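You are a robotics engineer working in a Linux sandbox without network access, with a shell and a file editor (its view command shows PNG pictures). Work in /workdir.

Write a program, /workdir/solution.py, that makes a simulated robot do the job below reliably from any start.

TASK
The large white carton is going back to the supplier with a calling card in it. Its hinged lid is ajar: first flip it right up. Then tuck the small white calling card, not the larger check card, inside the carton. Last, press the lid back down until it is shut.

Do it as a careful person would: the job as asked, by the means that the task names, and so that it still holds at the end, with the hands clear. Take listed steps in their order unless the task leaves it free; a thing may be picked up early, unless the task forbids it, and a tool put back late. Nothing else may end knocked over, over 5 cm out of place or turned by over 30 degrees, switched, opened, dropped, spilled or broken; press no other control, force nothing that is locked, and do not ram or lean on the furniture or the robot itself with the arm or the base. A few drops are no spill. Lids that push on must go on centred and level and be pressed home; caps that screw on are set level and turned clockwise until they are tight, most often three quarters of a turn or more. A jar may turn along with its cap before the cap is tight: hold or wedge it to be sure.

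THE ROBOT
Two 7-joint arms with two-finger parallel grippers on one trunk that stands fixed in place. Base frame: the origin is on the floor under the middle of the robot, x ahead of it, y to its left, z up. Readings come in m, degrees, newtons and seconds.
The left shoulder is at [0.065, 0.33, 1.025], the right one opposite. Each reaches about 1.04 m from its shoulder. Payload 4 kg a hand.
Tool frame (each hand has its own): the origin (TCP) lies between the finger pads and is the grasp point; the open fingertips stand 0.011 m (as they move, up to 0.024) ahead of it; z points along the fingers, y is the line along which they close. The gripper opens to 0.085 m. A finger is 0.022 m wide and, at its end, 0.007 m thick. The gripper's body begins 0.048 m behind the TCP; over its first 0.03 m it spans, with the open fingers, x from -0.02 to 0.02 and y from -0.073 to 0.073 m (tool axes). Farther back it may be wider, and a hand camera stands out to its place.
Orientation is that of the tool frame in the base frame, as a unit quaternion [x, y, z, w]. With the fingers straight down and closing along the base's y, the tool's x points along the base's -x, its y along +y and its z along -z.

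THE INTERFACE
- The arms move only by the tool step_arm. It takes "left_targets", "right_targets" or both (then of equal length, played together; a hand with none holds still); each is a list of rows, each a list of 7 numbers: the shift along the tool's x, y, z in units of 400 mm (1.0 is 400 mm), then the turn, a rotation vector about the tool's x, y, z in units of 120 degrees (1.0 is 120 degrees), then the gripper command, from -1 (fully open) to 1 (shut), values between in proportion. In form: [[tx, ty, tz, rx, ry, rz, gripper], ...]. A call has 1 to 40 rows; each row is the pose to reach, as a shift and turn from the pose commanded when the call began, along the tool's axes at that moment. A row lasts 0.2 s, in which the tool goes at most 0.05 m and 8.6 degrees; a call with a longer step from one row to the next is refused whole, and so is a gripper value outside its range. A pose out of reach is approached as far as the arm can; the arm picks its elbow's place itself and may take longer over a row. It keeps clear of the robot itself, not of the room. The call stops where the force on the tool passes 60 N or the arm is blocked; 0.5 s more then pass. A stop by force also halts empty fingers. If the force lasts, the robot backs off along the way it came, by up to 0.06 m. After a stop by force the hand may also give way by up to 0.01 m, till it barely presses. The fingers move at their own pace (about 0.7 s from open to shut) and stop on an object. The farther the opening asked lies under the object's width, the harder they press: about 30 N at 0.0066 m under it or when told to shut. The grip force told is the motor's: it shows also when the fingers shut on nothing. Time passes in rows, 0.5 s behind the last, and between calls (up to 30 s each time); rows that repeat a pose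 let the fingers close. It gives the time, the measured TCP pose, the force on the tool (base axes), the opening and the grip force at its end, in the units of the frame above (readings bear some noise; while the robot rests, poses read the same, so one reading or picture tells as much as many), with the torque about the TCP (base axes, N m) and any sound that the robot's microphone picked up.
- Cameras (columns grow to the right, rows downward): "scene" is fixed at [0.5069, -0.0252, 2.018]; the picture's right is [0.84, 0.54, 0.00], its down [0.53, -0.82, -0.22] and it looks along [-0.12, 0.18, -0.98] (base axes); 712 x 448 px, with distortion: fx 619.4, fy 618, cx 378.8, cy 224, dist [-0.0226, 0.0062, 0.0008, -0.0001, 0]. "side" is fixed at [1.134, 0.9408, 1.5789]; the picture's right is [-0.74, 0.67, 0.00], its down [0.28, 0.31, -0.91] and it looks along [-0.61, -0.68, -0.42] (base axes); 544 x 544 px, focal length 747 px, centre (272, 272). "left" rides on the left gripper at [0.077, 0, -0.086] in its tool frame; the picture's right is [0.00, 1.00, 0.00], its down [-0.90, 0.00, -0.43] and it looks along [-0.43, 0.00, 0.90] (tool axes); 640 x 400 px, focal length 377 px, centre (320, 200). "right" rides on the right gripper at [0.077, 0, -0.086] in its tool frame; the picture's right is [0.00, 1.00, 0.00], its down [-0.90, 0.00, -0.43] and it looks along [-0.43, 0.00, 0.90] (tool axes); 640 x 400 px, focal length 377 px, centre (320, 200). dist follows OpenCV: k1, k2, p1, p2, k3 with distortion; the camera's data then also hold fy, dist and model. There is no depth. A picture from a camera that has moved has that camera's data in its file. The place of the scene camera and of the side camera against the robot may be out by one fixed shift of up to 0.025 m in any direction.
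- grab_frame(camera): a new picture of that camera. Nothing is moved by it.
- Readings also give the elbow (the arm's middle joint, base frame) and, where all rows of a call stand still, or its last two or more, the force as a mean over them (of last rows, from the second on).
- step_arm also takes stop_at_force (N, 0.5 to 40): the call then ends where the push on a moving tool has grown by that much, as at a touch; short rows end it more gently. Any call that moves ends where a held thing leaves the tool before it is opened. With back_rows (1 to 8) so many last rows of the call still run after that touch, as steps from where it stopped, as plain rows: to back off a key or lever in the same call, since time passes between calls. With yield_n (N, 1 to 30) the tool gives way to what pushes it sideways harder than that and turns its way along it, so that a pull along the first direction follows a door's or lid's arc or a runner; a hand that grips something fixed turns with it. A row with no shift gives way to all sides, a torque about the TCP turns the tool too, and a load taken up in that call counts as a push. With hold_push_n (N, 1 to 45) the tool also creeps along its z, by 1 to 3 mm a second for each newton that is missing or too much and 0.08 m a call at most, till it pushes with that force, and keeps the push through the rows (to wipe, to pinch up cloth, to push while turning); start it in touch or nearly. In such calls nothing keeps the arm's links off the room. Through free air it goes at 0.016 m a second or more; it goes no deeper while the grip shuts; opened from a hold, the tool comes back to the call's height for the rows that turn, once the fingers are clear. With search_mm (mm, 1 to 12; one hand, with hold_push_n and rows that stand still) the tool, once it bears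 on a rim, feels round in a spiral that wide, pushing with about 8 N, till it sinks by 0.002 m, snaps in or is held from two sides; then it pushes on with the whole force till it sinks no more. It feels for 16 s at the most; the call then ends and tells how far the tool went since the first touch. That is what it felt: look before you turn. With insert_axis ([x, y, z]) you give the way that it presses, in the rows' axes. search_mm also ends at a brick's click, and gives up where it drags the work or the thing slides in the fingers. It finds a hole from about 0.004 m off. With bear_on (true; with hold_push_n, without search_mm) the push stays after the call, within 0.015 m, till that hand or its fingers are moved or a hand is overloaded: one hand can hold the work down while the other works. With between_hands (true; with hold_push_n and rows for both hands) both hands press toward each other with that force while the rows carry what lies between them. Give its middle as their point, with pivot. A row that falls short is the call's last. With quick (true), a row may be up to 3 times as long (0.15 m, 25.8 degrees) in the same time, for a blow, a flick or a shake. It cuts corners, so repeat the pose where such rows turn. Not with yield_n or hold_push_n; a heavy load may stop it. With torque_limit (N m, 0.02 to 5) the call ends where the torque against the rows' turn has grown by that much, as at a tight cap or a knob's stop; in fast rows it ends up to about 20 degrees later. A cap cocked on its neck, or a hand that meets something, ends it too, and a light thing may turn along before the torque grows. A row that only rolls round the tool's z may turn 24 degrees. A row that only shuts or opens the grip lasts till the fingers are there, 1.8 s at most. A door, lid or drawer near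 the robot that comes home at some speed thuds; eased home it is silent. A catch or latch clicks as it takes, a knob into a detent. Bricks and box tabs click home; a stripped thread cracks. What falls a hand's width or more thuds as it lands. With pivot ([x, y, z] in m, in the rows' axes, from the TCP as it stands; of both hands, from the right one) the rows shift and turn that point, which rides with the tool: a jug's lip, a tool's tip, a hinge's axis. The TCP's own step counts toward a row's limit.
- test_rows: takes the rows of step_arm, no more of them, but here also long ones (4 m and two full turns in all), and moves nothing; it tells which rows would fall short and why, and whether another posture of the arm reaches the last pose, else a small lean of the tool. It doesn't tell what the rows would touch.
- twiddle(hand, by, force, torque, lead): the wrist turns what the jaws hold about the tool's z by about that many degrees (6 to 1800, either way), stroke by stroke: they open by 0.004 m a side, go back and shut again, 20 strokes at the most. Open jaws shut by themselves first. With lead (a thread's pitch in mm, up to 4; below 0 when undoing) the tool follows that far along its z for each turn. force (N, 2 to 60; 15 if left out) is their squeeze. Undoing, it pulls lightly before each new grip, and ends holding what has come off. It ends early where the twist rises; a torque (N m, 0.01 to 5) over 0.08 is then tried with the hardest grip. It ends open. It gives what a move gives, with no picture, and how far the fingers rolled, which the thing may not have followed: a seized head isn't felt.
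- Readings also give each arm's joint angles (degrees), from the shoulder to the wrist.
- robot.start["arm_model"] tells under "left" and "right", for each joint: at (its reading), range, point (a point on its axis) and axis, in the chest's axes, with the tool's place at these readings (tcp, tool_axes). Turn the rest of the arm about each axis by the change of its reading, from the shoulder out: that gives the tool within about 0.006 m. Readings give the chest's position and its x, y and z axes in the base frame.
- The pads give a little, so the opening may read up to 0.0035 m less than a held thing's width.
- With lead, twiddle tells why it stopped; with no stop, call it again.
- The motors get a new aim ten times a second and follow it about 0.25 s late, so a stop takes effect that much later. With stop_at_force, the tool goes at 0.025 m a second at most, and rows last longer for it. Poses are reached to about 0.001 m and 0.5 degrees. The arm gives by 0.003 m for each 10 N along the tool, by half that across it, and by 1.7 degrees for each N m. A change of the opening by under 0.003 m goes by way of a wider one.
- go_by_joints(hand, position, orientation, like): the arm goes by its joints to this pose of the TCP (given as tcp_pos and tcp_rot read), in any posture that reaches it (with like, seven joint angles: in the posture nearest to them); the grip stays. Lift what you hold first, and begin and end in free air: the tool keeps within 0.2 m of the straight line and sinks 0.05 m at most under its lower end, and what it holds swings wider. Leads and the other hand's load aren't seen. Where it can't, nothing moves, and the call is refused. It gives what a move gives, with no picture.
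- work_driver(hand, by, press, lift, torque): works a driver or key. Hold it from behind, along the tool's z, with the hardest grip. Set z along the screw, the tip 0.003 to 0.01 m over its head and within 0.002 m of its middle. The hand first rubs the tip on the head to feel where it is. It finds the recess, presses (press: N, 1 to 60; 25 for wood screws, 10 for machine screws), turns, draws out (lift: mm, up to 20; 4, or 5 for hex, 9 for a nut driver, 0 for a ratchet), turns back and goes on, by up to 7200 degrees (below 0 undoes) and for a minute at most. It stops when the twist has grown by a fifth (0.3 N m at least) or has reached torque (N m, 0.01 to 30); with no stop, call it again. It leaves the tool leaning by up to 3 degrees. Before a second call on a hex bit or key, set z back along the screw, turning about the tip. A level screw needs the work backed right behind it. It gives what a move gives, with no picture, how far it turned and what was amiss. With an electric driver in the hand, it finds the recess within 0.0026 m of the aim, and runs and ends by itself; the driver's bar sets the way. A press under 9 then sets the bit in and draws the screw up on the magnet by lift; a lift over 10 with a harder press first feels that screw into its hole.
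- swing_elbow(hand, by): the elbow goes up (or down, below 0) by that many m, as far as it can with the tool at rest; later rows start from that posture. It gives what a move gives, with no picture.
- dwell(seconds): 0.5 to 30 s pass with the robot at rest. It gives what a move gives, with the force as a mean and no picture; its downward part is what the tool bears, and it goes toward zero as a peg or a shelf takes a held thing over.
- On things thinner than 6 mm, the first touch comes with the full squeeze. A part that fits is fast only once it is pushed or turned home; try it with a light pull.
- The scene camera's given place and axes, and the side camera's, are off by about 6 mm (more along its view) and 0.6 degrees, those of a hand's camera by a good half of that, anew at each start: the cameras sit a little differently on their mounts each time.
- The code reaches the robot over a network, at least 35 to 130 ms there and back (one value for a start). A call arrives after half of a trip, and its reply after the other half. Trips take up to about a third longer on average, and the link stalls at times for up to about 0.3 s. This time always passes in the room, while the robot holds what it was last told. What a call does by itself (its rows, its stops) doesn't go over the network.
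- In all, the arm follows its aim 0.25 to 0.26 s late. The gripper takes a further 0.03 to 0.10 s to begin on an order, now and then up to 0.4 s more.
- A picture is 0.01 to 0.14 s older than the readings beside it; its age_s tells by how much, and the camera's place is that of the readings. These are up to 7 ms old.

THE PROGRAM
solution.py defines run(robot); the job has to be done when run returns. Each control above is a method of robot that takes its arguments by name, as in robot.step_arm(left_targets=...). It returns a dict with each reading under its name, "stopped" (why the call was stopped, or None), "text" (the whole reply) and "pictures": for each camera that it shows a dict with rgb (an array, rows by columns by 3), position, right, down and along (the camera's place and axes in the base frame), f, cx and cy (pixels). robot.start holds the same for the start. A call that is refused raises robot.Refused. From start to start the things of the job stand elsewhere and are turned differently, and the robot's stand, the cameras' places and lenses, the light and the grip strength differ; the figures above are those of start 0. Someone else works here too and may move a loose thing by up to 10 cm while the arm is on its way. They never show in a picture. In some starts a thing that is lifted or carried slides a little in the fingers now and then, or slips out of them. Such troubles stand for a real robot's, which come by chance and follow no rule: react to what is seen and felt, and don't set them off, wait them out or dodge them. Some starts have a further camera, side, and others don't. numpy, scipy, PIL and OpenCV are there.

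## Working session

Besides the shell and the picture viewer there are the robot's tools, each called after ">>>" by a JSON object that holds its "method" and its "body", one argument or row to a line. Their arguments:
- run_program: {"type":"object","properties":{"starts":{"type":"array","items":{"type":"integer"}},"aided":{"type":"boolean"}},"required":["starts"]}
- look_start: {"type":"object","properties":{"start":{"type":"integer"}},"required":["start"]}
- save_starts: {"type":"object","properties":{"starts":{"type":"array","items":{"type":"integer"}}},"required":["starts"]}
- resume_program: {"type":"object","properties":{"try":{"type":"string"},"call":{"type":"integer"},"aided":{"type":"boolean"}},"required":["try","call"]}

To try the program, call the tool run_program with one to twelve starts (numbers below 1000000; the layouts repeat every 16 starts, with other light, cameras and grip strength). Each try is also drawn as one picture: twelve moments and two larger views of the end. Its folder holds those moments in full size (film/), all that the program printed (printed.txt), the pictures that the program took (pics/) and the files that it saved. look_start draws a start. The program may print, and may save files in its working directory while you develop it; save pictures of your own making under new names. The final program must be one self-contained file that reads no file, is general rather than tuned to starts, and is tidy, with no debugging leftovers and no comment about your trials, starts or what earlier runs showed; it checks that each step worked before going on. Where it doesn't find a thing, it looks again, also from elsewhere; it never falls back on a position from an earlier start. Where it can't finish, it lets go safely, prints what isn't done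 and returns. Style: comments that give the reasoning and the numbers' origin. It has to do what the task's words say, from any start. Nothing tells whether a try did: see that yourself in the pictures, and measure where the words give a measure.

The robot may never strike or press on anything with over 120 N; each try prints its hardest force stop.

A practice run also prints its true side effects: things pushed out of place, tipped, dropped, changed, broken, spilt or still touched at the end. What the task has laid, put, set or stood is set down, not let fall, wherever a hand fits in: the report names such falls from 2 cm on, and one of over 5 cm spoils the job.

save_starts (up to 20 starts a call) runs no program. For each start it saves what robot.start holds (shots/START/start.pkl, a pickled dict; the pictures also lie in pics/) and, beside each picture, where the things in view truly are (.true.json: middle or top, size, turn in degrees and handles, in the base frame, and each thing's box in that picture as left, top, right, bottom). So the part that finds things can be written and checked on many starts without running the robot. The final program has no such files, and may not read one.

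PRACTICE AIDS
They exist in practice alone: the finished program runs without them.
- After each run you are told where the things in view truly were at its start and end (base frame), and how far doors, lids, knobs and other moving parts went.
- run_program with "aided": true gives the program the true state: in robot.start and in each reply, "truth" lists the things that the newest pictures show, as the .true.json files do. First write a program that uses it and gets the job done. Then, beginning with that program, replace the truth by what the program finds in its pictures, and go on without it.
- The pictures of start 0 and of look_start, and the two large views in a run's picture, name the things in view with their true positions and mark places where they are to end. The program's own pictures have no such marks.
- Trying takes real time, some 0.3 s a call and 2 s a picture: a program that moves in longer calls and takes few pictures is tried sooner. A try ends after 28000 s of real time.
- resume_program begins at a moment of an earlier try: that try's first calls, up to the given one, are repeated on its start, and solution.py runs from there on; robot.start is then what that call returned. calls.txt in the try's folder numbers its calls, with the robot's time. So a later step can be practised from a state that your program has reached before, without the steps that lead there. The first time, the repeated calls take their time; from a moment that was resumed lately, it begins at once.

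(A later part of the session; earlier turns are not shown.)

>>> {"method": "run_program", "body": {
  "starts": [0,1,2,4,5,6,7,8,10,14,15],
  "aided": true
}}

```text
start 0: the program ran to its end; ended at 335 s after 176 calls; force stops 0; side effects: none; picture: runs/020_start0/film.png
truly, at the start (base frame, m): large white carton lid middle [0.508, 0.348, 1.059], turned to 19.1 degrees (shut 0.0, open 150.0); calling card middle [0.5, -0.021, 0.93], turned 156.0 degrees; large white carton top [0.507, 0.349, 0.934], turned -136.0 degrees; large white carton middle [0.507, 0.349, 0.985], turned -136.0 degrees; suction cup middle [0.48, 0.312, 0.953], turned 180.0 degrees; suction cup middle [0.507, 0.349, 0.953], turned 180.0 degrees; suction cup middle [0.534, 0.386, 0.953], turned 180.0 degrees; pass tray middle [0.694, -0.26, 0.955], turned -90.0 degrees; top right drawer middle [0.579, -0.345, 0.798], slid to 0.0 (shut 0.0, open 0.38); round dummy cheese middle [0.704, -0.215, 0.954], turned -90.0 degrees; reject tray middle [0.694, -0.5, 0.955], turned -90.0 degrees; ash grey dummy cheese middle [0.664, -0.085, 0.947], turned -90.0 degrees; tall white dummy cheese middle [0.654, 0.34, 0.959], turned -90.0 degrees
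truly, at the end (base frame, m): large white carton lid middle [0.508, 0.351, 1.042], turned to -0.0 degrees (shut 0.0, open 150.0); calling card middle [0.516, 0.357, 0.961], turned -136.0 degrees; large white carton middle [0.509, 0.349, 0.985], turned -136.0 degrees; suction cup middle [0.482, 0.312, 0.953], turned 180.0 degrees
truly, parts that move: large white carton lid turns from 0 (shut) to 150 (open) degrees: 19.1 at the start, -0 to 144.9 on the way, -0 at the end; top right drawer slides from 0 (shut) to 380 (open) mm: 0 at the start, 0 to 0 on the way, 0 at the end
While trying to press the lid shut: the lid is not shut.
While trying to press the lid shut: the lid is not shut.
While trying to press the lid shut: the lid is not shut.
While trying to press the lid shut: the lid is not shut.
While trying to press the lid shut: the lid is not shut.
While trying to press the lid shut: the lid is not shut.
Not done: press the lid shut.

start 1: the program ran to its end; ended at 229 s after 109 calls; force stops 0; side effects: none; picture: runs/020_start1/film.png
truly, at the start (base frame, m): large white carton lid middle [0.601, 0.162, 1.059], turned to 19.1 degrees (shut 0.0, open 150.0); calling card middle [0.688, -0.189, 0.93], turned 160.0 degrees; large white carton middle [0.601, 0.163, 0.985], turned -153.0 degrees; suction cup middle [0.601, 0.163, 0.953], turned 163.0 degrees; suction cup middle [0.637, 0.191, 0.953], turned 163.0 degrees
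truly, at the end (base frame, m): large white carton lid middle [0.601, 0.164, 1.042], turned to -0.0 degrees (shut 0.0, open 150.0); calling card middle [0.619, 0.153, 0.96], turned -163.0 degrees
truly, parts that move: large white carton lid turns from 0 (shut) to 150 (open) degrees: 19.1 at the start, -0 to 143.3 on the way, -0 at the end
Done: the card is in the carton and its lid is shut.

start 2: the program ran to its end; ended at 261 s after 133 calls; force stops 0; side effects: none; picture: runs/020_start2/film.png
truly, at the start (base frame, m): large white carton lid middle [0.543, 0.338, 1.059], turned to 19.1 degrees (shut 0.0, open 150.0); calling card middle [0.471, -0.056, 0.93], turned 75.0 degrees; large white carton middle [0.542, 0.338, 0.985], turned -87.0 degrees; suction cup middle [0.532, 0.383, 0.953], turned -131.0 degrees; suction cup middle [0.542, 0.338, 0.953], turned -131.0 degrees; pass tray middle [0.744, -0.31, 0.955], turned -90.0 degrees; top right drawer middle [0.629, -0.395, 0.798], slid to 0.0 (shut 0.0, open 0.38); suction cup middle [0.552, 0.293, 0.953], turned -131.0 degrees; round dummy cheese middle [0.754, -0.265, 0.954], turned -90.0 degrees; ash grey dummy cheese middle [0.714, -0.135, 0.947], turned -90.0 degrees; undersized dummy cheese middle [0.744, -0.51, 0.947], turned -90.0 degrees
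truly, at the end (base frame, m): large white carton lid middle [0.54, 0.338, 1.042], turned to -0.0 degrees (shut 0.0, open 150.0); calling card middle [0.546, 0.353, 0.959], turned 100.0 degrees; large white carton middle [0.542, 0.338, 0.985], turned -87.0 degrees
truly, parts that move: large white carton lid turns from 0 (shut) to 150 (open) degrees: 19.1 at the start, -0 to 142.7 on the way, -0 at the end; top right drawer slides from 0 (shut) to 380 (open) mm: 0 at the start, 0 to 0 on the way, 0 at the end; bench scale tare button slides from 0 (shut) to 2 (open) mm: -0 at the start, -0 to -0 on the way, -0 at the end; top left drawer slides from 0 (shut) to 380 (open) mm: 0 at the start, 0 to 0 on the way, 0 at the end
While trying to press the lid shut: the lid is not shut.
Done: the card is in the carton and its lid is shut.

start 4: the program ran to its end; ended at 228 s after 108 calls; force stops 0; side effects: none; picture: runs/020_start4/film.png
truly, at the start (base frame, m): large white carton lid middle [0.6, 0.107, 1.059], turned to 19.1 degrees (shut 0.0, open 150.0); calling card middle [0.506, -0.137, 0.93], turned -62.0 degrees; large white carton middle [0.599, 0.108, 0.985], turned -120.0 degrees
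truly, at the end (base frame, m): large white carton lid middle [0.598, 0.109, 1.042], turned to -0.0 degrees (shut 0.0, open 150.0); calling card middle [0.608, 0.092, 0.96], turned -110.0 degrees
truly, parts that move: large white carton lid turns from 0 (shut) to 150 (open) degrees: 19.1 at the start, -0 to 144.9 on the way, -0 at the end; top right drawer slides from 0 (shut) to 380 (open) mm: 0 at the start, 0 to 0 on the way, 0 at the end
Done: the card is in the carton and its lid is shut.

start 5: the program ran to its end; ended at 244 s after 115 calls; force stops 0; side effects: none; picture: runs/020_start5/film.png
truly, at the start (base frame, m): large white carton lid middle [0.498, 0.07, 1.059], turned to 19.1 degrees (shut 0.0, open 150.0); calling card middle [0.561, -0.306, 0.93], turned 63.0 degrees; large white carton middle [0.497, 0.07, 0.985], turned -84.0 degrees; suction cup middle [0.497, 0.07, 0.953], turned -128.0 degrees; suction cup middle [0.51, 0.026, 0.953], turned -128.0 degrees; tall white dummy cheese middle [0.651, 0.24, 0.959], turned -90.0 degrees; ash grey dummy cheese middle [0.661, -0.185, 0.947], turned -90.0 degrees; round dummy cheese middle [0.676, 0.09, 0.963], turned -90.0 degrees
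truly, at the end (base frame, m): large white carton lid middle [0.497, 0.067, 1.042], turned to -0.0 degrees (shut 0.0, open 150.0); calling card middle [0.504, 0.054, 0.959], turned -78.0 degrees
truly, parts that move: large white carton lid turns from 0 (shut) to 150 (open) degrees: 19.1 at the start, -0 to 143.6 on the way, -0 at the end; top left drawer slides from 0 (shut) to 380 (open) mm: 0 at the start, 0 to 0 on the way, 0 at the end; top right drawer slides from 0 (shut) to 380 (open) mm: 0 at the start, 0 to 0 on the way, 0 at the end; second right drawer slides from 0 (shut) to 380 (open) mm: 0 at the start, 0 to 0 on the way, 0 at the end; bench scale tare button slides from 0 (shut) to 2 (open) mm: -0 at the start, -0 to -0 on the way, -0 at the end
Done: the card is in the carton and its lid is shut.

start 6: the program ran to its end; ended at 209 s after 103 calls; force stops 0; side effects: none; picture: runs/020_start6/film.png
truly, at the start (base frame, m): large white carton lid middle [0.534, 0.233, 1.059], turned to 19.1 degrees (shut 0.0, open 150.0); calling card middle [0.587, -0.291, 0.93], turned 167.0 degrees; large white carton top [0.534, 0.232, 0.934], turned -30.0 degrees; large white carton middle [0.534, 0.232, 0.985], turned -30.0 degrees; suction cup middle [0.534, 0.232, 0.953], turned -74.0 degrees
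truly, at the end (base frame, m): large white carton lid middle [0.539, 0.228, 1.042], turned to -0.0 degrees (shut 0.0, open 150.0); calling card middle [0.55, 0.224, 0.961], turned 150.0 degrees; large white carton top [0.54, 0.23, 0.934], turned -30.0 degrees; suction cup middle [0.497, 0.245, 0.953], turned -74.0 degrees; large white carton middle [0.54, 0.23, 0.985], turned -30.0 degrees; suction cup middle [0.54, 0.23, 0.953], turned -74.0 degrees
truly, parts that move: large white carton lid turns from 0 (shut) to 150 (open) degrees: 19.1 at the start, -0 to 143.4 on the way, -0 at the end; top right drawer slides from 0 (shut) to 380 (open) mm: 0 at the start, 0 to 0 on the way, 0 at the end; top left drawer slides from 0 (shut) to 380 (open) mm: 0 at the start, 0 to 0 on the way, 0 at the end
Done: the card is in the carton and its lid is shut.

start 7: the program ran to its end; ended at 214 s after 104 calls; force stops 0; side effects: none; picture: runs/020_start7/film.png
truly, at the start (base frame, m): large white carton lid middle [0.515, 0.134, 1.059], turned to 19.1 degrees (shut 0.0, open 150.0); calling card middle [0.596, -0.194, 0.93], turned -112.0 degrees; large white carton middle [0.516, 0.135, 0.985], turned 135.0 degrees
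truly, at the end (base frame, m): large white carton lid middle [0.518, 0.132, 1.042], turned to -0.0 degrees (shut 0.0, open 150.0); calling card middle [0.526, 0.127, 0.962], turned 138.0 degrees
truly, parts that move: large white carton lid turns from 0 (shut) to 150 (open) degrees: 19.1 at the start, -0 to 143.2 on the way, -0 at the end; top right drawer slides from 0 (shut) to 380 (open) mm: 0 at the start, 0 to 0 on the way, 0 at the end
Done: the card is in the carton and its lid is shut.

start 8: the program ran to its end; ended at 235 s after 116 calls; force stops 0; side effects: none; picture: runs/020_start8/film.png
truly, at the start (base frame, m): large white carton lid middle [0.538, -0.084, 1.059], turned to 19.1 degrees (shut 0.0, open 150.0); calling card middle [0.566, -0.296, 0.93], turned -103.0 degrees; large white carton top [0.537, -0.083, 0.934], turned -124.0 degrees; large white carton middle [0.537, -0.083, 0.985], turned -124.0 degrees; suction cup middle [0.556, -0.041, 0.953], turned -168.0 degrees; suction cup middle [0.537, -0.083, 0.953], turned -168.0 degrees; round dummy cheese middle [0.698, 0.14, 0.963], turned -90.0 degrees
truly, at the end (base frame, m): large white carton lid middle [0.54, -0.082, 1.042], turned to -0.0 degrees (shut 0.0, open 150.0); calling card middle [0.547, -0.099, 0.96], turned -111.0 degrees
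truly, parts that move: large white carton lid turns from 0 (shut) to 150 (open) degrees: 19.1 at the start, -0 to 142.2 on the way, -0 at the end; top right drawer slides from 0 (shut) to 380 (open) mm: 0 at the start, 0 to 0 on the way, 0 at the end; second right drawer slides from 0 (shut) to 380 (open) mm: 0 at the start, 0 to 0 on the way, 0 at the end
Done: the card is in the carton and its lid is shut.

start 10: the program ran to its end; ended at 805 s after 265 calls; force stops 0; side effects: none; picture: runs/020_start10/film.png
truly, at the start (base frame, m): large white carton lid middle [0.556, 0.171, 1.059], turned to 19.1 degrees (shut 0.0, open 150.0); calling card middle [0.63, -0.053, 0.93], turned 2.0 degrees; large white carton middle [0.557, 0.17, 0.985], turned 37.0 degrees; suction cup middle [0.557, 0.17, 0.953], turned -6.0 degrees; suction cup middle [0.588, 0.204, 0.953], turned -6.0 degrees
truly, at the end (base frame, m): large white carton lid middle [0.557, 0.167, 1.042], turned to -0.0 degrees (shut 0.0, open 150.0); calling card middle [0.563, 0.177, 0.961], turned 38.0 degrees
truly, parts that move: large white carton lid turns from 0 (shut) to 150 (open) degrees: 19.1 at the start, -0 to 144.4 on the way, -0 at the end; top right drawer slides from 0 (shut) to 380 (open) mm: 0 at the start, 0 to 0 on the way, 0 at the end; bench scale tare button slides from 0 (shut) to 2 (open) mm: -0 at the start, -0 to -0 on the way, -0 at the end
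While trying to press the lid shut: the carton is not where it was.
While trying to press the lid shut: the carton is not to be seen.
While trying to press the lid shut: the carton is not to be seen.
While trying to press the lid shut: the carton is not to be seen.
While trying to press the lid shut: the carton is not to be seen.
While trying to press the lid shut: the carton is not to be seen.
Not done: press the lid shut.

start 14: the program ran to its end; ended at 302 s after 147 calls; force stops 0; side effects: none; picture: runs/020_start14/film.png
truly, at the start (base frame, m): large white carton lid middle [0.477, 0.361, 1.059], turned to 19.1 degrees (shut 0.0, open 150.0); calling card middle [0.492, -0.146, 0.93], turned -176.0 degrees; large white carton top [0.477, 0.36, 0.934], turned -8.0 degrees; suction cup middle [0.431, 0.359, 0.953], turned -52.0 degrees; pass tray middle [0.664, -0.26, 0.955], turned -90.0 degrees; large white carton middle [0.477, 0.36, 0.985], turned -8.0 degrees; undersized dummy cheese middle [0.664, -0.46, 0.947], turned -90.0 degrees; round dummy cheese middle [0.674, -0.215, 0.954], turned -90.0 degrees; suction cup middle [0.477, 0.36, 0.953], turned -52.0 degrees; reject tray middle [0.664, -0.5, 0.955], turned -90.0 degrees; top right drawer middle [0.579, -0.345, 0.798], slid to 0.0 (shut 0.0, open 0.38); suction cup middle [0.523, 0.361, 0.953], turned -52.0 degrees; ash grey dummy cheese middle [0.634, -0.085, 0.947], turned -90.0 degrees
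truly, at the end (base frame, m): large white carton lid middle [0.494, 0.358, 1.042], turned to -0.0 degrees (shut 0.0, open 150.0); calling card middle [0.505, 0.361, 0.961], turned -7.0 degrees; large white carton middle [0.494, 0.36, 0.985], turned -8.0 degrees; tall white dummy cheese middle [0.624, 0.34, 0.959], turned -90.0 degrees
truly, parts that move: large white carton lid turns from 0 (shut) to 150 (open) degrees: 19.1 at the start, -0 to 144.4 on the way, -0 at the end; top right drawer slides from 0 (shut) to 380 (open) mm: 0 at the start, 0 to 0 on the way, 0 at the end; second right drawer slides from 0 (shut) to 380 (open) mm: 0 at the start, 0 to 0 on the way, 0 at the end; top left drawer slides from 0 (shut) to 380 (open) mm: 0 at the start, 0 to 0 on the way, 0 at the end
While trying to tuck the card in: the card has slipped from the fingers.
Done: the card is in the carton and its lid is shut.

start 15: the program ran to its end; ended at 234 s after 118 calls; force stops 0; side effects: none; picture: runs/020_start15/film.png
truly, at the start (base frame, m): large white carton lid middle [0.576, 0.136, 1.059], turned to 19.1 degrees (shut 0.0, open 150.0); calling card middle [0.604, -0.112, 0.93], turned -111.0 degrees; large white carton middle [0.575, 0.136, 0.985], turned -56.0 degrees; suction cup middle [0.575, 0.136, 0.953], turned -100.0 degrees; suction cup middle [0.607, 0.103, 0.953], turned -100.0 degrees
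truly, at the end (base frame, m): large white carton lid middle [0.575, 0.135, 1.042], turned to -0.0 degrees (shut 0.0, open 150.0); calling card middle [0.584, 0.128, 0.961], turned 124.0 degrees; large white carton top [0.577, 0.136, 0.934], turned -57.0 degrees
truly, parts that move: large white carton lid turns from 0 (shut) to 150 (open) degrees: 19.1 at the start, -0 to 144 on the way, -0 at the end; top right drawer slides from 0 (shut) to 380 (open) mm: 0 at the start, 0 to 0 on the way, 0 at the end
Done: the card is in the carton and its lid is shut.
```

View /workdir/runs/019_start13/film.png

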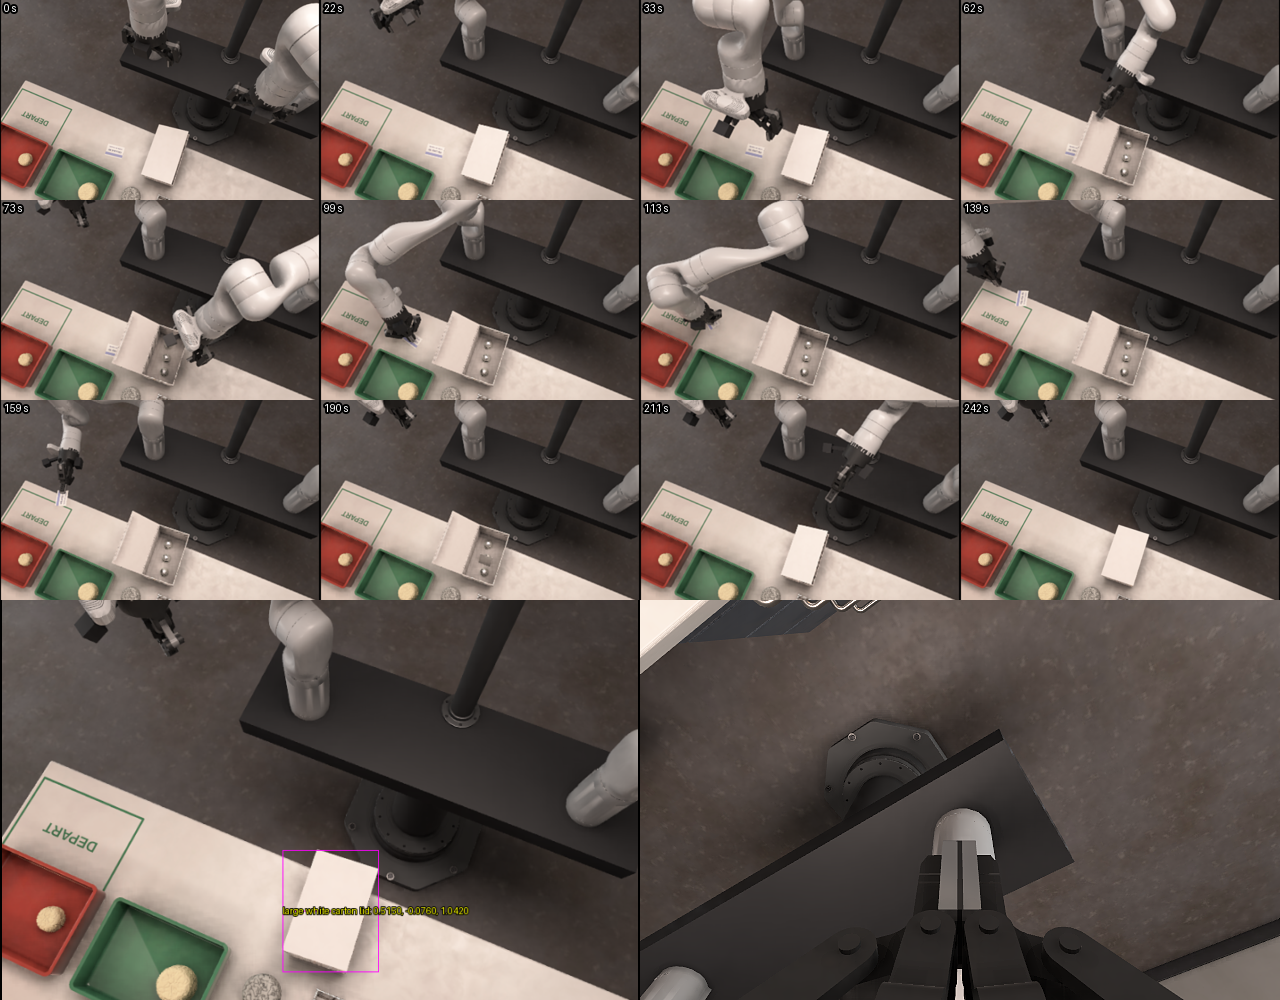

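```bash
cd /workdir; for s in 0 2 10; do echo "=== $s"; cat runs/020_start$s/log.txt | sed -n '/== tuck/,$p' | cut -c1-170 | head -50; done
```

```text
=== 0
[184 v18] == tuck the card in True real 305s
[194 v18] begin the lid right merit 19.7 cost 0.0 [  -3.   50. -102.  108.  107.   67.   11.] [1.   0.   0.52 1.   0.  ] 15s
[194 v19] carton ('err', array([-0.3, -2.2,  0.7,  0.3]), 'lid', 145.2) [  0.98 872.  ]
[195 v20] carton ('err', array([ 1.6, -0.5,  0.6,  0.6]), 'lid', 145.5) [   0.99 1076.  ]
[207 v21] carton ('err', array([ 1.4, -0.3,  0.1, -0.1]), 'lid', 20.9) [   0.99 1488.  ]
[216 v21] begin the lid's top left merit 17.6 cost 0.0 [ -4.  18.   0.  62.   0. 100.   5.] [ 0.   -0.    0.    2.36] 14s
[217 v22] carton ('err', array([ 1.9, -0.7, -0. ,  1. ]), 'lid', 22.0) [  0.99 848.  ]
  feel True 5.3 of 16.0
[235 v22] begin a place to look from left merit 13.4 cost 6.1 [ 35. -45.  36. 119.   7.  54. 129.] False 12s
[235 v23] carton ('err', array([ 0.7, -1.7, -0.3, 40.9]), 'lid', 40.9) [   0.92 1492.  ]
[235 v23] HITCH the lid is not shut
[237 v23] begin a place to look from left merit 15.8 cost 6.1 [ 35. -45.  36. 119.   6.  54. 130.] False 1s
[237 v24] carton ('err', array([ 0.3, -2. , -0.4, 40.8]), 'lid', 40.8) [   0.92 1500.  ]
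[240 v24] begin the lid's top left merit 16.3 cost 3.8 [30.  7. 38. 75. -6. 85. 99.] [ 0.01 -0.26  0.    0.79] 6s
[240 v25] carton ('err', array([ 0.3, -1.7, -0.1,  0.2]), 'lid', 0.2) [   1. 1476.]
  feel True 8.6 of 16.0
[252 v25] begin a place to look from left merit 14.9 cost 6.1 [ 34. -45.  36. 119.   6.  54. 130.] False 4s
[252 v26] carton ('err', array([ 0.3, -2.1, -0.4, 41. ]), 'lid', 41.0) [   0.9 1488. ]
[252 v26] HITCH the lid is not shut
[255 v26] begin a place to look from left merit 14.9 cost 6.1 [ 67. -40.  22. 111.  39.  79. 134.] False 4s
[255 v27] carton ('err', array([-0.2,  0. , -0.1, 40.3]), 'lid', 40.3) [   0.91 1536.  ]
[259 v27] begin the lid's top left merit 16.0 cost 3.8 [30.  7. 39. 75. -6. 85. 99.] [ 0.01 -0.26  0.    0.79] 5s
[259 v28] carton ('err', array([ 0.7, -1.7, -0.1, 37.9]), 'lid', 37.9) [   0.93 1376.  ]
  feel True 6.5 of 16.0
[273 v28] begin a place to look from left merit 14.7 cost 6.1 [ 34. -45.  36. 119.   6.  54. 130.] False 5s
[273 v29] carton ('err', array([-0.1, -1.9, -0.5, 40.8]), 'lid', 40.8) [   0.92 1484.  ]
[273 v29] HITCH the lid is not shut
[276 v29] begin a place to look from left merit 14.9 cost 6.1 [ 67. -40.  22. 111.  39.  79. 135.] False 4s
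[276 v30] carton ('err', array([-0.7, -0.2, -0.2,  0.1]), 'lid', 0.1) [   0.98 1272.  ]
[280 v30] begin the lid's top left merit 18.6 cost 0.0 [  7.  16.  19.  70.  -5.  95. 147.] [ 0. -0.  0.  0.] 6s
[280 v31] carton ('err', array([-0.2, -0.2, -0.1,  1.5]), 'lid', 1.5) [   1. 1320.]
  feel True 5.5 of 16.0
[292 v31] begin a place to look from left merit 14.4 cost 6.1 [ 35. -45.  36. 119.   6.  54. 130.] False 6s
[292 v32] carton ('err', array([ 0.4, -1.5, -0.4, 40.7]), 'lid', 40.7) [   0.92 1484.  ]
[292 v32] HITCH the lid is not shut
[293 v32] begin a place to look from left merit 15.8 cost 6.1 [ 35. -45.  36. 119.   6.  54. 130.] False 2s
[293 v33] carton ('err', array([ 0.5, -1.7, -0.4, 40.8]), 'lid', 40.8) [   0.92 1492.  ]
[297 v33] begin the lid's top left merit 16.3 cost 3.8 [29.  7. 37. 74. -6. 85. 99.] [ 0.01 -0.26  0.    0.79] 6s
[297 v34] carton ('err', array([ 0.3, -1.8, -0.2, 38.6]), 'lid', 38.6) [   0.94 1408.  ]
  feel True 7.3 of 16.0
[312 v34] begin a place to look from left merit 14.7 cost 6.1 [ 35. -45.  36. 119.   7.  54. 130.] False 5s
[312 v35] carton ('err', array([-0.2, -1.5, -0.5, 40.9]), 'lid', 40.9) [   0.9 1488. ]
[312 v35] HITCH the lid is not shut
[314 v35] begin a place to look from left merit 14.9 cost 6.1 [ 67. -40.  22. 111.  39.  79. 135.] False 4s
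[314 v36] carton ('err', array([-0.4,  0.6, -0.2,  0. ]), 'lid', 0.0) [   0.99 1272.  ]
[318 v36] begin the lid's top left merit 18.6 cost 0.0 [  7.  17.  19.  69.  -5.  95. 147.] [ 0. -0.  0.  0.] 6s
[318 v37] carton ('err', array([-0.4, -0.1, -0.1,  1.5]), 'lid', 1.5) [   0.99 1324.  ]
  feel True 5.5 of 16.0
[331 v37] begin a place to look from left merit 14.3 cost 6.1 [ 35. -45.  36. 119.   7.  54. 130.] False 4s
[331 v38] carton ('err', array([ 0.5, -1.5, -0.4, 40.7]), 'lid', 40.7) [   0.92 1484.  ]
=== 2
[197 v20] == tuck the card in True real 314s
[206 v20] begin the lid right merit 16.4 cost 4.0 [  1.  50. -58.  61.   2.  36. -44.] [ 1.   -0.31  0.52 -1.    0.  ] 12s
[206 v21] carton ('err', array([ 1.6, -1.2,  0.7,  0.5]), 'lid', 143.2) [  0.99 556.  ]
[207 v22] carton ('err', array([ 1.6, -1.2,  0.7,  0.5]), 'lid', 143.2) [  0.97 280.  ]
[219 v23] carton ('err', array([ 0.6,  0.9, -0.5,  0.7]), 'lid', 21.2) [   0.99 1096.  ]
[227 v23] begin the lid's top left merit 17.2 cost 3.8 [-1.  8.  0. 76.  0. 81. 44.] [ 0.01 -0.26  0.    0.79] 10s
[228 v24] carton ('err', array([ 0.8, -0.7, -0.3, -1.3]), 'lid', 19.2) [   0.98 1044.  ]
  feel True 6.3 of 16.0
[241 v24] begin a place to look from left merit 14.8 cost 6.1 [  6. -14. -37. 111.  39.  66.  28.] False 4s
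[241 v25] carton ('err', array([ 1.1, -0.4, -0.6, 42.3]), 'lid', 42.3) [   0.92 1476.  ]
[241 v25] HITCH the lid is not shut
[243 v25] begin a place to look from left merit 15.9 cost 6.1 [  7. -14. -36. 111.  39.  66.  28.] False 2s
[243 v26] carton ('err', array([ 0.9, -0.4, -0.6, -0.4]), 'lid', -0.4) [   1. 1220.]
[246 v26] begin the lid's top left merit 18.8 cost 0.0 [-20.  21. -31.  65.  11.  97.  34.] [ 0.   -0.    0.    0.79] 5s
[246 v27] carton ('err', array([ 0.5, -0.6, -0.3,  1. ]), 'lid', 1.0) [  0.98 940.  ]
  feel True 5.2 of 16.0
[258 v27] begin a place to look from left merit 14.8 cost 6.1 [ -9. -17. -46. 111.  33.  62.  34.] False 5s
[258 v28] carton ('err', array([ 1.4,  1.1, -0.6, -0.4]), 'lid', -0.4) [   1. 1224.]
[258 v28] == press the lid shut True real 412s
[261 v28] == draw the left hand clear True real 417s
[261 v28] == draw the right hand clear True real 417s
=== 10
[178 v17] == tuck the card in True real 312s
[184 v17] begin the lid left merit 19.3 cost 0.0 [109.  10.  35. 112.  49.  88. -35.] [-1.    0.    0.52 -1.    0.  ] 9s
[185 v18] carton ('err', array([-1.8, -0.7,  1. , -0.6]), 'lid', 143.8) [  1. 956.]
[187 v19] carton ('err', array([-0.8,  0.1,  0.2,  0.2]), 'lid', 144.6) [   0.99 1032.  ]
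[199 v20] carton ('err', array([0.5, 0.4, 0.6, 1.3]), 'lid', 21.7) [   0.99 1476.  ]
[204 v20] begin the lid's top left merit 16.4 cost 3.8 [ 39.  20.  32.  62. -13.  85.  -3.] [-0.08 -0.25  0.    5.5 ] 9s
[204 v21] carton ('err', array([-0.6,  0.4,  0.6, -1. ]), 'lid', 19.4) [   0.98 1152.  ]
  feel True 3.4 of 16.0
[224 v21] begin a place to look from right merit 14.4 cost 6.1 [ 17.   4.  -0. 112. -71.  39.  19.] False 17s
[224 v22] carton None None
[224 v22] HITCH the carton is not where it was
[232 v22] begin a place to look from left merit 20.0 cost 0 [-14.   6.   0.  59. -22.  91.   5.] False 13s
[238 v23] begin a place to look from left merit 19.1 cost 0 [ -82.  -19. -111.   62.    5.   88.  -31.] False 12s
[246 v24] begin a place to look from left merit 13.4 cost 7.6 [ -71.   60. -102.   78.   14.   77.  -22.] False 11s
[263 v25] begin a place to look from right merit 12.8 cost 7.6 [ 22.   5.  -0. 100. -45.  42. -37.] False 24s
[277 v26] begin a place to look from right merit 12.8 cost 7.6 [ 65.  17. -21.  93.  67.  65. -16.] False 21s
[291 v27] begin a place to look from right merit 12.8 cost 7.6 [ 22.   5.  -0.  99. -45.  42. -37.] False 21s
[309 v28] begin a place to look from left merit 12.8 cost 7.6 [-71.  44. -77.  78. -12.  77.  -0.] False 27s
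[327 v29] begin a place to look from right merit 13.2 cost 7.6 [ 23.   5.  -0. 100. -44.  41. -37.] False 26s
[345 v30] begin a place to look from left merit 12.9 cost 7.6 [-71.  44. -77.  78. -12.  77.  -0.] False 21s
[354 v31] begin a place to look from left merit 14.3 cost 7.6 [-72.  44. -77.  79. -12.  76.  -0.] False 12s
[354 v32] HITCH the carton is not to be seen
[356 v32] begin a place to look from left merit 20.3 cost 0 [-65.  12. -71.  59.  -3.  88.  -8.] False 3s
[359 v33] begin a place to look from left merit 20.1 cost 0 [ -82.  -19. -111.   62.    5.   88.  -31.] False 4s
[367 v34] begin a place to look from left merit 13.4 cost 7.6 [ -72.   60. -102.   78.   14.   77.  -22.] False 14s
POSTURE [-40.  -1. -36.  75.   3.  85. -30.] [-50.9  -0.5 -46.8  74.4   3.5  85.1 -29.6]
[383 v35] begin a place to look from right merit 13.2 cost 7.6 [ 22.   5.   0. 100. -45.  42. -37.] False 27s
[397 v36] begin a place to look from right merit 12.8 cost 7.6 [ 65.  17. -21.  93.  67.  65. -16.] False 22s
[408 v37] begin a place to look from right merit 13.6 cost 7.6 [ 62.  24. -34.  98.  81.  78. -58.] False 15s
[421 v38] begin a place to look from right merit 12.7 cost 7.6 [   0.   21.  -33.   70.  -16.   66. -112.] False 18s
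[437 v39] begin a place to look from left merit 12.8 cost 7.6 [-71.  44. -76.  78. -12.  77.  -0.] False 23s
[444 v40] begin a place to look from left merit 14.3 cost 7.6 [-71.  44. -76.  77. -12.  77.  -0.] False 10s
[452 v41] begin a place to look from left merit 14.3 cost 7.6 [-70.  44. -76.  77. -12.  77.  -0.] False 10s
[452 v42] HITCH the carton is not to be seen
[454 v42] begin a place to look from left merit 20.4 cost 0 [-65.  12. -71.  59.  -3.  88.  -8.] False 4s
[457 v43] begin a place to look from left merit 20.0 cost 0 [ -82.  -19. -111.   62.    5.   88.  -31.] False 5s
[465 v44] begin a place to look from left merit 13.4 cost 7.6 [ -72.   60. -103.   78.   14.   77.  -22.] False 10s
[481 v45] begin a place to look from right merit 13.2 cost 7.6 [  21.   19.   -0.   69.  -31.   71. -103.] False 22s
[496 v46] begin a place to look from left merit 12.8 cost 7.6 [-71.  44. -77.  78. -12.  76.  -0.] False 24s
[504 v47] begin a place to look from left merit 14.3 cost 7.6 [-71.  44. -77.  78. -12.  76.  -0.] False 12s
[520 v48] begin a place to look from right merit 13.2 cost 7.6 [  21.   19.   -0.   69.  -32.   71. -103.] False 27s
[537 v49] begin a place to look from left merit 12.9 cost 7.6 [-71.  44. -77.  78. -12.  76.  -0.] False 25s
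[546 v50] begin a place to look from left merit 14.3 cost 7.6 [-72.  44. -77.  79. -12.  76.  -0.] False 11s
[562 v51] begin a place to look from right merit 13.2 cost 7.6 [  21.   19.   -0.   69.  -32.   71. -103.] False 23s
[562 v52] HITCH the carton is not to be seen
[567 v52] begin a place to look from left merit 20.0 cost 0 [-14.   6.   0.  59. -22.  91.   5.] False 8s
[573 v53] begin a place to look from left merit 19.2 cost 0 [ 71.  12.  23.  62.  23.  91. -43.] False 8s
POSTURE [82.  1. 25. 83. 34. 83.  5.] [70.1  1.2 12.6 82.5 34.8 82.8  4.6]
[582 v54] begin a place to look from left merit 12.9 cost 7.6 [ 94.  -9.  29. 103.  44.  74.  54.] False 12s
[597 v55] begin a place to look from right merit 13.2 cost 7.6 [  21.   19.   -0.   70.  -31.   71. -103.] False 19s
```

```bash
cd /workdir; for s in 14 6; do echo "=== $s"; cat runs/020_start$s/log.txt | cut -c1-170; done; cat off.py; cat vp.py; cat tr.py
```

```text
=== 14
POSTURE [-58.   2. -47.  66.  -9.  97. -53.] [-45.3   0.9 -33.8  66.   -9.5  96.7 -52.5]
[16 v0] begin a place to look from left merit 19.2 cost 0 [-58.   9. -57.  59. -10.  88.  -3.] False 18s
[20 v1] begin a place to look from left merit 19.9 cost 0 [ -85.  -19. -113.   61.    4.   88.  -30.] False 3s
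[33 v2] begin a place to look from right merit 19.5 cost 0 [-14.   6.   0.  59. -22.  91.   5.] False 16s
[39 v3] begin a place to look from right merit 19.2 cost 0 [ 71.  12.  23.  62.  23.  91. -43.] False 7s
[39 v4] located carton ('err', array([0.3, 0.5, 0. , 0.2]), 'lid', 19.3) edge [0.4    0.0033]
[39 v4] card survey True [ 490.3 -145.5  183.6] depth 90.8 ('err', array([-1.7,  0.5, -0.4]))
[39 v4] == find the table and the carton True real 65s
POSTURE [ 19.   0.   9.  76.  12.  96. -44.] [ 29.1   0.   19.3  76.7  12.5  95.7 -44.3]
[57 v4] begin the lid left merit 8.0 cost 7.8 [-28. -26.  21. 125. -37.  69.  -6.] [-1.   -0.31  0.79  1.    1.  ] 17s
[60 v5] carton ('err', array([ 0.6, -0.1, -0. , -0.2]), 'lid', 18.9) [  0.99 864.  ]
[61 v6] carton ('err', array([ 0.7, -0.4, -0.2,  0.1]), 'lid', 19.2) [   0.99 1108.  ]
[72 v7] carton ('err', array([-1. ,  0.8,  0.4,  0.6]), 'lid', 144.4) [   1. 1156.]
[77 v7] begin a place to look from left merit 21.1 cost 0.0 [-3. -4.  0. 93.  1. 72.  3.] False 5s
[77 v8] carton ('err', array([-1.6,  0.3,  0.4,  4.9]), 'lid', 148.7) [   1. 1120.]
[77 v8] == flip the lid right up True real 117s
[90 v8] begin the card right merit 19.7 cost 0.0 [   4.   27.  -29.   81.   13.   76. -124.] [ 0.44 -0.12  0.93 -0.   -0.07  0.   -0.    0.    4.71] 16s
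[92 v9] card see_card True [ 491.3 -145.7  184.1] depth 91.8 ('err', array([-0.7,  0.3,  0.1]))
  feel True 7.7 of 16.0
[104 v10] card see_card True [ 441.1 -120.9  180. ] depth 41.5 ('err', array([-0.9,  1.1,  0. ]))
[108 v10] begin the card right merit 21.1 cost 0.0 [  51.   23.   34.   88.  -13.   74. -136.] [ 0.41 -0.12  0.93 -0.   -0.    0.   -0.    0.    4.19] 7s
[108 v11] card see_card True [ 441.3 -120.9  180.1] depth 41.7 ('err', array([-0.7,  1.1,  0.1]))
  feel True 7.4 of 16.0
[119 v12] card see_card True [ 408.4 -120.1  180.2] depth 8.8 ('err', array([-0.6,  0.9,  0.1]))
[132 v12] begin the card's overhanging end left merit 8.4 cost 8.5 [ 89.  51. -10. 105.  88.  99. -67.] [-0.12  0.01 -1.   -0.14  0.   -1.57  0.02] 22s
  feel True 7.5 of 20.0
[146 v15] carton ('err', array([-1.6,  0.3,  0.4,  4.9]), 'lid', 148.7) [1. 8.]
REFUSED/SLIP the card has slipped from the fingers 0
[149 v15] HITCH the card has slipped from the fingers
[155 v15] begin a place to look from left merit 21.2 cost 0.0 [ 31.  14. -23.  80.  21.  76. -56.] False 8s
[155 v16] card <genexpr> False [515.9  18.7 176.9] depth 115.8 ('err', array([ 0.9, -0.3, -0.1]))
[169 v16] begin the card left merit 19.0 cost 0.0 [ 19.  39. -32.  61.  20.  85.  74.] [ 0.44 -0.12  0.93 -0.    0.05 -0.   -0.    0.    4.19] 22s
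[169 v17] card see_card False [514.9  17.5 177. ] depth 114.9 ('err', array([-0.1, -1.5, -0. ]))
  feel True 7.6 of 16.0
[188 v18] card see_card False [ 439.8 -119.    -0.5] depth 40.2 ('err', array([-2.2, -2. , -0.5]))
[196 v18] begin the card right merit 21.0 cost 0.0 [  28.   20.    0.   88.    0.   72. -118.] [ 0.41 -0.12  0.93 -0.    0.01  0.   -0.    0.    4.71] 14s
[196 v19] card see_card False [ 439.2 -117.7   -0.3] depth 39.6 ('err', array([-2.8, -0.7, -0.3]))
  feel True 7.3 of 16.0
[206 v20] card see_card False [ 408.3 -119.4   -0.2] depth 8.7 ('err', array([-0.7,  0.6,  0.8]))
[217 v20] begin the card's overhanging end left merit 5.9 cost 11.1 [ 89.  51. -10. 106.  88.  99. 113.] [-0.12  0.    1.   -0.14  0.   -1.57  0.02] 19s
  feel True 8.9 of 20.0
[233 v23] carton ('err', array([-1.6,  0.3,  0.4,  4.9]), 'lid', 148.7) [  0.97 124.  ]
[238 v24] carton ('err', array([0.3, 0.4, 0.4, 2.1]), 'lid', 145.9) [   0.99 1132.  ]
  feel True 43.4 of 52.8
[258 v24] begin a place to look from left merit 20.9 cost 0.0 [-3. -4. -0. 93.  1. 72.  3.] False 9s
[258 v25] carton ('err', array([-1.7,  0.3,  0.4,  5.1]), 'lid', 149.0) [   1. 1116.]
[258 v25] inside [np.int64(456), np.int64(349), np.int64(237)]
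[258 v25] == tuck the card in True real 448s
[267 v25] begin the lid left merit 14.5 cost 3.8 [ 19. -35.  50. 119.  -2.  48. 131.] [-1.    0.    0.79 -1.    0.  ] 13s
[268 v26] carton ('err', array([-0.5, -0.8, -0. , -0. ]), 'lid', 143.9) [  0.99 944.  ]
[270 v27] carton ('err', array([-0.7, -0.4,  0.2,  0. ]), 'lid', 143.9) [   0.99 1060.  ]
[282 v28] carton ('err', array([ 1.5,  0.5,  1. , -0.6]), 'lid', 20.5) [   0.99 1512.  ]
[286 v28] begin the lid's top left merit 17.1 cost 0.0 [ -2.  17.   0.  63.   0. 100.  99.] [ 0.   -0.    0.    4.71] 7s
[286 v29] carton ('err', array([ 0.6,  0.9,  0.3, -0.7]), 'lid', 20.4) [   0.99 1372.  ]
  feel True 5.2 of 16.0
[299 v29] begin a place to look from left merit 14.8 cost 6.1 [ -4. -19. -32. 105.  22.  72. 100.] False 4s
[299 v30] carton ('err', array([ 1.2, -0. ,  0.6, -0.3]), 'lid', -0.3) [   1. 1300.]
[299 v30] == press the lid shut True real 521s
[302 v30] == draw the left hand clear True real 525s
[302 v30] == draw the right hand clear True real 525s
=== 6
[15 v0] begin a place to look from left merit 19.3 cost 0 [-70.  18. -89.  59.   9.  88. -16.] False 15s
[18 v1] begin a place to look from left merit 20.0 cost 0 [ -95.  -24. -111.   56.   -4.   88.  -23.] False 3s
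[31 v2] begin a place to look from right merit 19.5 cost 0 [-14.   6.   0.  59. -22.  91.   5.] False 13s
[37 v3] begin a place to look from right merit 19.3 cost 0 [ 69.  17.  33.  56.  15.  89. -34.] False 6s
[37 v4] located carton ('err', array([ 1.1,  0. , -0.3, -0.2]), 'lid', 18.9) edge [ 0.4515 -0.0006]
[37 v4] card survey True [ 588.7 -290.6  166.7] depth 137.0 ('err', array([ 1.7,  0.4, -0.3]))
[37 v4] == find the table and the carton True real 51s
[54 v4] begin the lid left merit 14.0 cost 4.8 [-28. -23.   0. 125. -44.  59. -14.] [-1.    0.    0.79  1.    1.  ] 17s
[56 v5] carton ('err', array([ 0.3, -0.2,  0.1,  0.1]), 'lid', 19.2) [   0.98 1344.  ]
[57 v6] carton ('err', array([ 0.1, -0.1,  0.1,  0.2]), 'lid', 19.3) [   0.99 1580.  ]
[68 v7] carton ('err', array([-1.3, -0.2,  0.2,  0.8]), 'lid', 144.1) [   0.98 1080.  ]
[71 v7] begin a place to look from left merit 20.9 cost 0.0 [ 19.   4.  -0.  86.   8.  72. -20.] False 4s
[71 v8] carton ('err', array([-1.8,  0.5,  0.4,  6.6]), 'lid', 149.9) [  0.99 988.  ]
[71 v8] == flip the lid right up True real 99s
[83 v8] begin the card right merit 18.5 cost 0.0 [-24.  44. -62.  66.  38.  90. -30.] [ 0.49 -0.16  0.93  0.    0.23  0.   -0.    0.    0.  ] 13s
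[84 v9] card see_card True [ 587.4 -290.6  166.6] depth 135.7 ('err', array([ 0.4,  0.4, -0.4]))
  feel True 8.3 of 16.0
[103 v10] card see_card True [ 493.3 -159.9  180. ] depth 41.7 ('err', array([ 0.3,  1.1, -0. ]))
[106 v10] begin the card right merit 21.0 cost 0.0 [-14.  36. -63.  81.  31.  82. -18.] [ 0.46 -0.16  0.93  0.    0.    0.   -0.    0.    0.52] 4s
[106 v11] card see_card True [ 493.5 -160.2  180.1] depth 41.8 ('err', array([0.5, 0.8, 0.1]))
  feel True 7.2 of 16.0
[115 v12] card see_card True [ 460.4 -159.8  179.9] depth 8.8 ('err', array([-0.6,  1.2, -0.1]))
[126 v12] begin the card's overhanging end left merit 6.8 cost 10.3 [ 83.  54.  -9.  98.  95.  96. -61.] [-0.16 -0.   -1.   -0.14  0.   -1.57  0.02] 19s
  feel True 4.8 of 20.0
[139 v15] carton ('err', array([-1.8,  0.5,  0.4,  6.6]), 'lid', 149.9) [1. 0.]
[143 v16] carton ('err', array([ 1.3, -0.4,  0.3,  3.7]), 'lid', 147.0) [   1. 1184.]
  feel True 42.2 of 52.7
[159 v16] begin a place to look from left merit 21.0 cost 0.0 [-25.   9. -33.  81.  -5.  76.  39.] False 5s
[159 v17] carton ('err', array([ 0.1, -1.3,  0.4,  5.4]), 'lid', 148.8) [   1. 1200.]
[159 v17] inside [np.int64(617), np.int64(462), np.int64(319)]
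[159 v17] == tuck the card in True real 275s
[167 v17] begin the lid left merit 15.6 cost 2.0 [-121.   36. -111.  115.   -4.   40.  140.] [-1.    0.    0.66 -1.    0.  ] 12s
[168 v18] carton ('err', array([-0.5, -2.5, -0.3,  0.5]), 'lid', 143.9) [  1. 864.]
[170 v19] carton ('err', array([ 1. , -1.2,  0.9, -0.3]), 'lid', 143.1) [   1. 1084.]
[181 v20] carton ('err', array([ 3. , -1.6,  0.7, -0.8]), 'lid', 20.0) [   0.99 1408.  ]
[185 v20] begin the lid's top left merit 16.6 cost 3.8 [-133.  -14. -136.   72.  -12.   82.  115.] [-0.05 -0.26  0.    4.71] 6s
[185 v21] carton ('err', array([ 1. , -0.6,  0.2, -0.8]), 'lid', 20.0) [   0.97 1488.  ]
  feel True 6.9 of 16.0
[205 v21] begin a place to look from right merit 14.6 cost 6.1 [-17.  31. -55.  81. -25.  48. -17.] False 17s
[205 v22] carton ('err', array([ 0.7,  2.1, -0.3, -0.5]), 'lid', -0.5) [   0.99 1204.  ]
[205 v22] == press the lid shut True real 362s
[205 v22] == draw the left hand clear True real 362s
[208 v22] == draw the right hand clear True real 367s
import pickle,numpy as np,math,sys
import solution as S
from solution import *
np.set_printoptions(precision=3, suppress=True, linewidth=170)
class Fake:
    def __init__(s,n): s.start=pickle.load(open(f'shots/{n}/start.pkl','rb'))
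import glob,cv2,time
ZERO=Mount(0,0,0,0,0,0)
def load(f,mount=ZERO):
    d=pickle.load(open(f,'rb')); pic=dict(d['pic']); pic['rgb']=cv2.imdecode(d['png'],1)
    v=View(pic,d['pose'],d['opening'],mount); v.d=d; v.name=f; t=d['truth']
    c=t.get('large white carton'); k=t.get('calling card')
    v.carton=c and Carton(*c['centre'][:2],math.radians(c['yaw']),math.radians(t['large white carton lid']['now']))
    v.card=k and Card(*k['centre'][:2],math.radians(k['yaw']),k['tilt']<90)
    return v
def draw(v,shapes,k=2,box=None,gamma=1,**o):
    im=cv2.resize(np.uint8(255*(v.rgb[...,::-1]/255)**gamma),None,fx=k,fy=k,interpolation=cv2.INTER_CUBIC)
    for s,col in zip(shapes,((0,0,255),(0,255,0),(255,0,0),(0,255,255))):
        if s is None: continue
        for p in v.trace(s,spacing=4).pixels: cv2.circle(im,np.round((p+0.5)*k-0.5).astype(int).tolist(),1,col,-1)
    cs,_=cv2.findContours(cv2.resize(v.free,None,fx=k,fy=k),cv2.RETR_LIST,cv2.CHAIN_APPROX_SIMPLE); cv2.drawContours(im,cs,-1,(255,255,0),1)
    cv2.putText(im,v.name[5:-4],(3,14),0,0.5,(0,255,255),1)
    return im if box is None else im[int(box[1]*k):int(box[3]*k),int(box[0]*k):int(box[2]*k)]
def sheet(ims,cols,f='v/m.png'):
    ims=list(ims)
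    while len(ims)%cols: ims.append(np.zeros_like(ims[0]))
    cv2.imwrite(f,np.vstack([np.hstack(ims[i:i+cols]) for i in range(0,len(ims),cols)]))
import sys,cv2,numpy as np,pickle
# vp.py cols width pkl...
cols=int(sys.argv[1]); W=int(sys.argv[2]); ims=[]
for f in sys.argv[3:]:
    d=pickle.load(open(f,'rb')); im=cv2.imdecode(d['png'],1)[...,::-1].copy()
    im=cv2.resize(im,(W,int(W*0.625)),interpolation=cv2.INTER_AREA)
    cv2.putText(im,f.split('/')[-2][-7:]+' '+f.split('/')[-1][:-4],(3,14),0,0.5,(0,255,255),1); ims.append(im)
while len(ims)%cols: ims.append(np.zeros_like(ims[0]))
cv2.imwrite('v/m.png',np.vstack([np.hstack(ims[i:i+cols]) for i in range(0,len(ims),cols)]))
import sys,pickle,glob,numpy as np
for f in sorted(glob.glob(sys.argv[1]+'/v*.pkl')):
    d=pickle.load(open(f,'rb')); t=d['truth']; c=t.get('large white carton',{}); k=t.get('calling card',{})
    print(f.split('/')[-1][:-4].ljust(16),d['hand'][0],d['pose'][0].round(3),'carton',c.get('centre'),c.get('yaw'),'lid',t.get('large white carton lid',{}).get('now'),'card',k.get('centre'),k.get('yaw'),k.get('tilt'))
```

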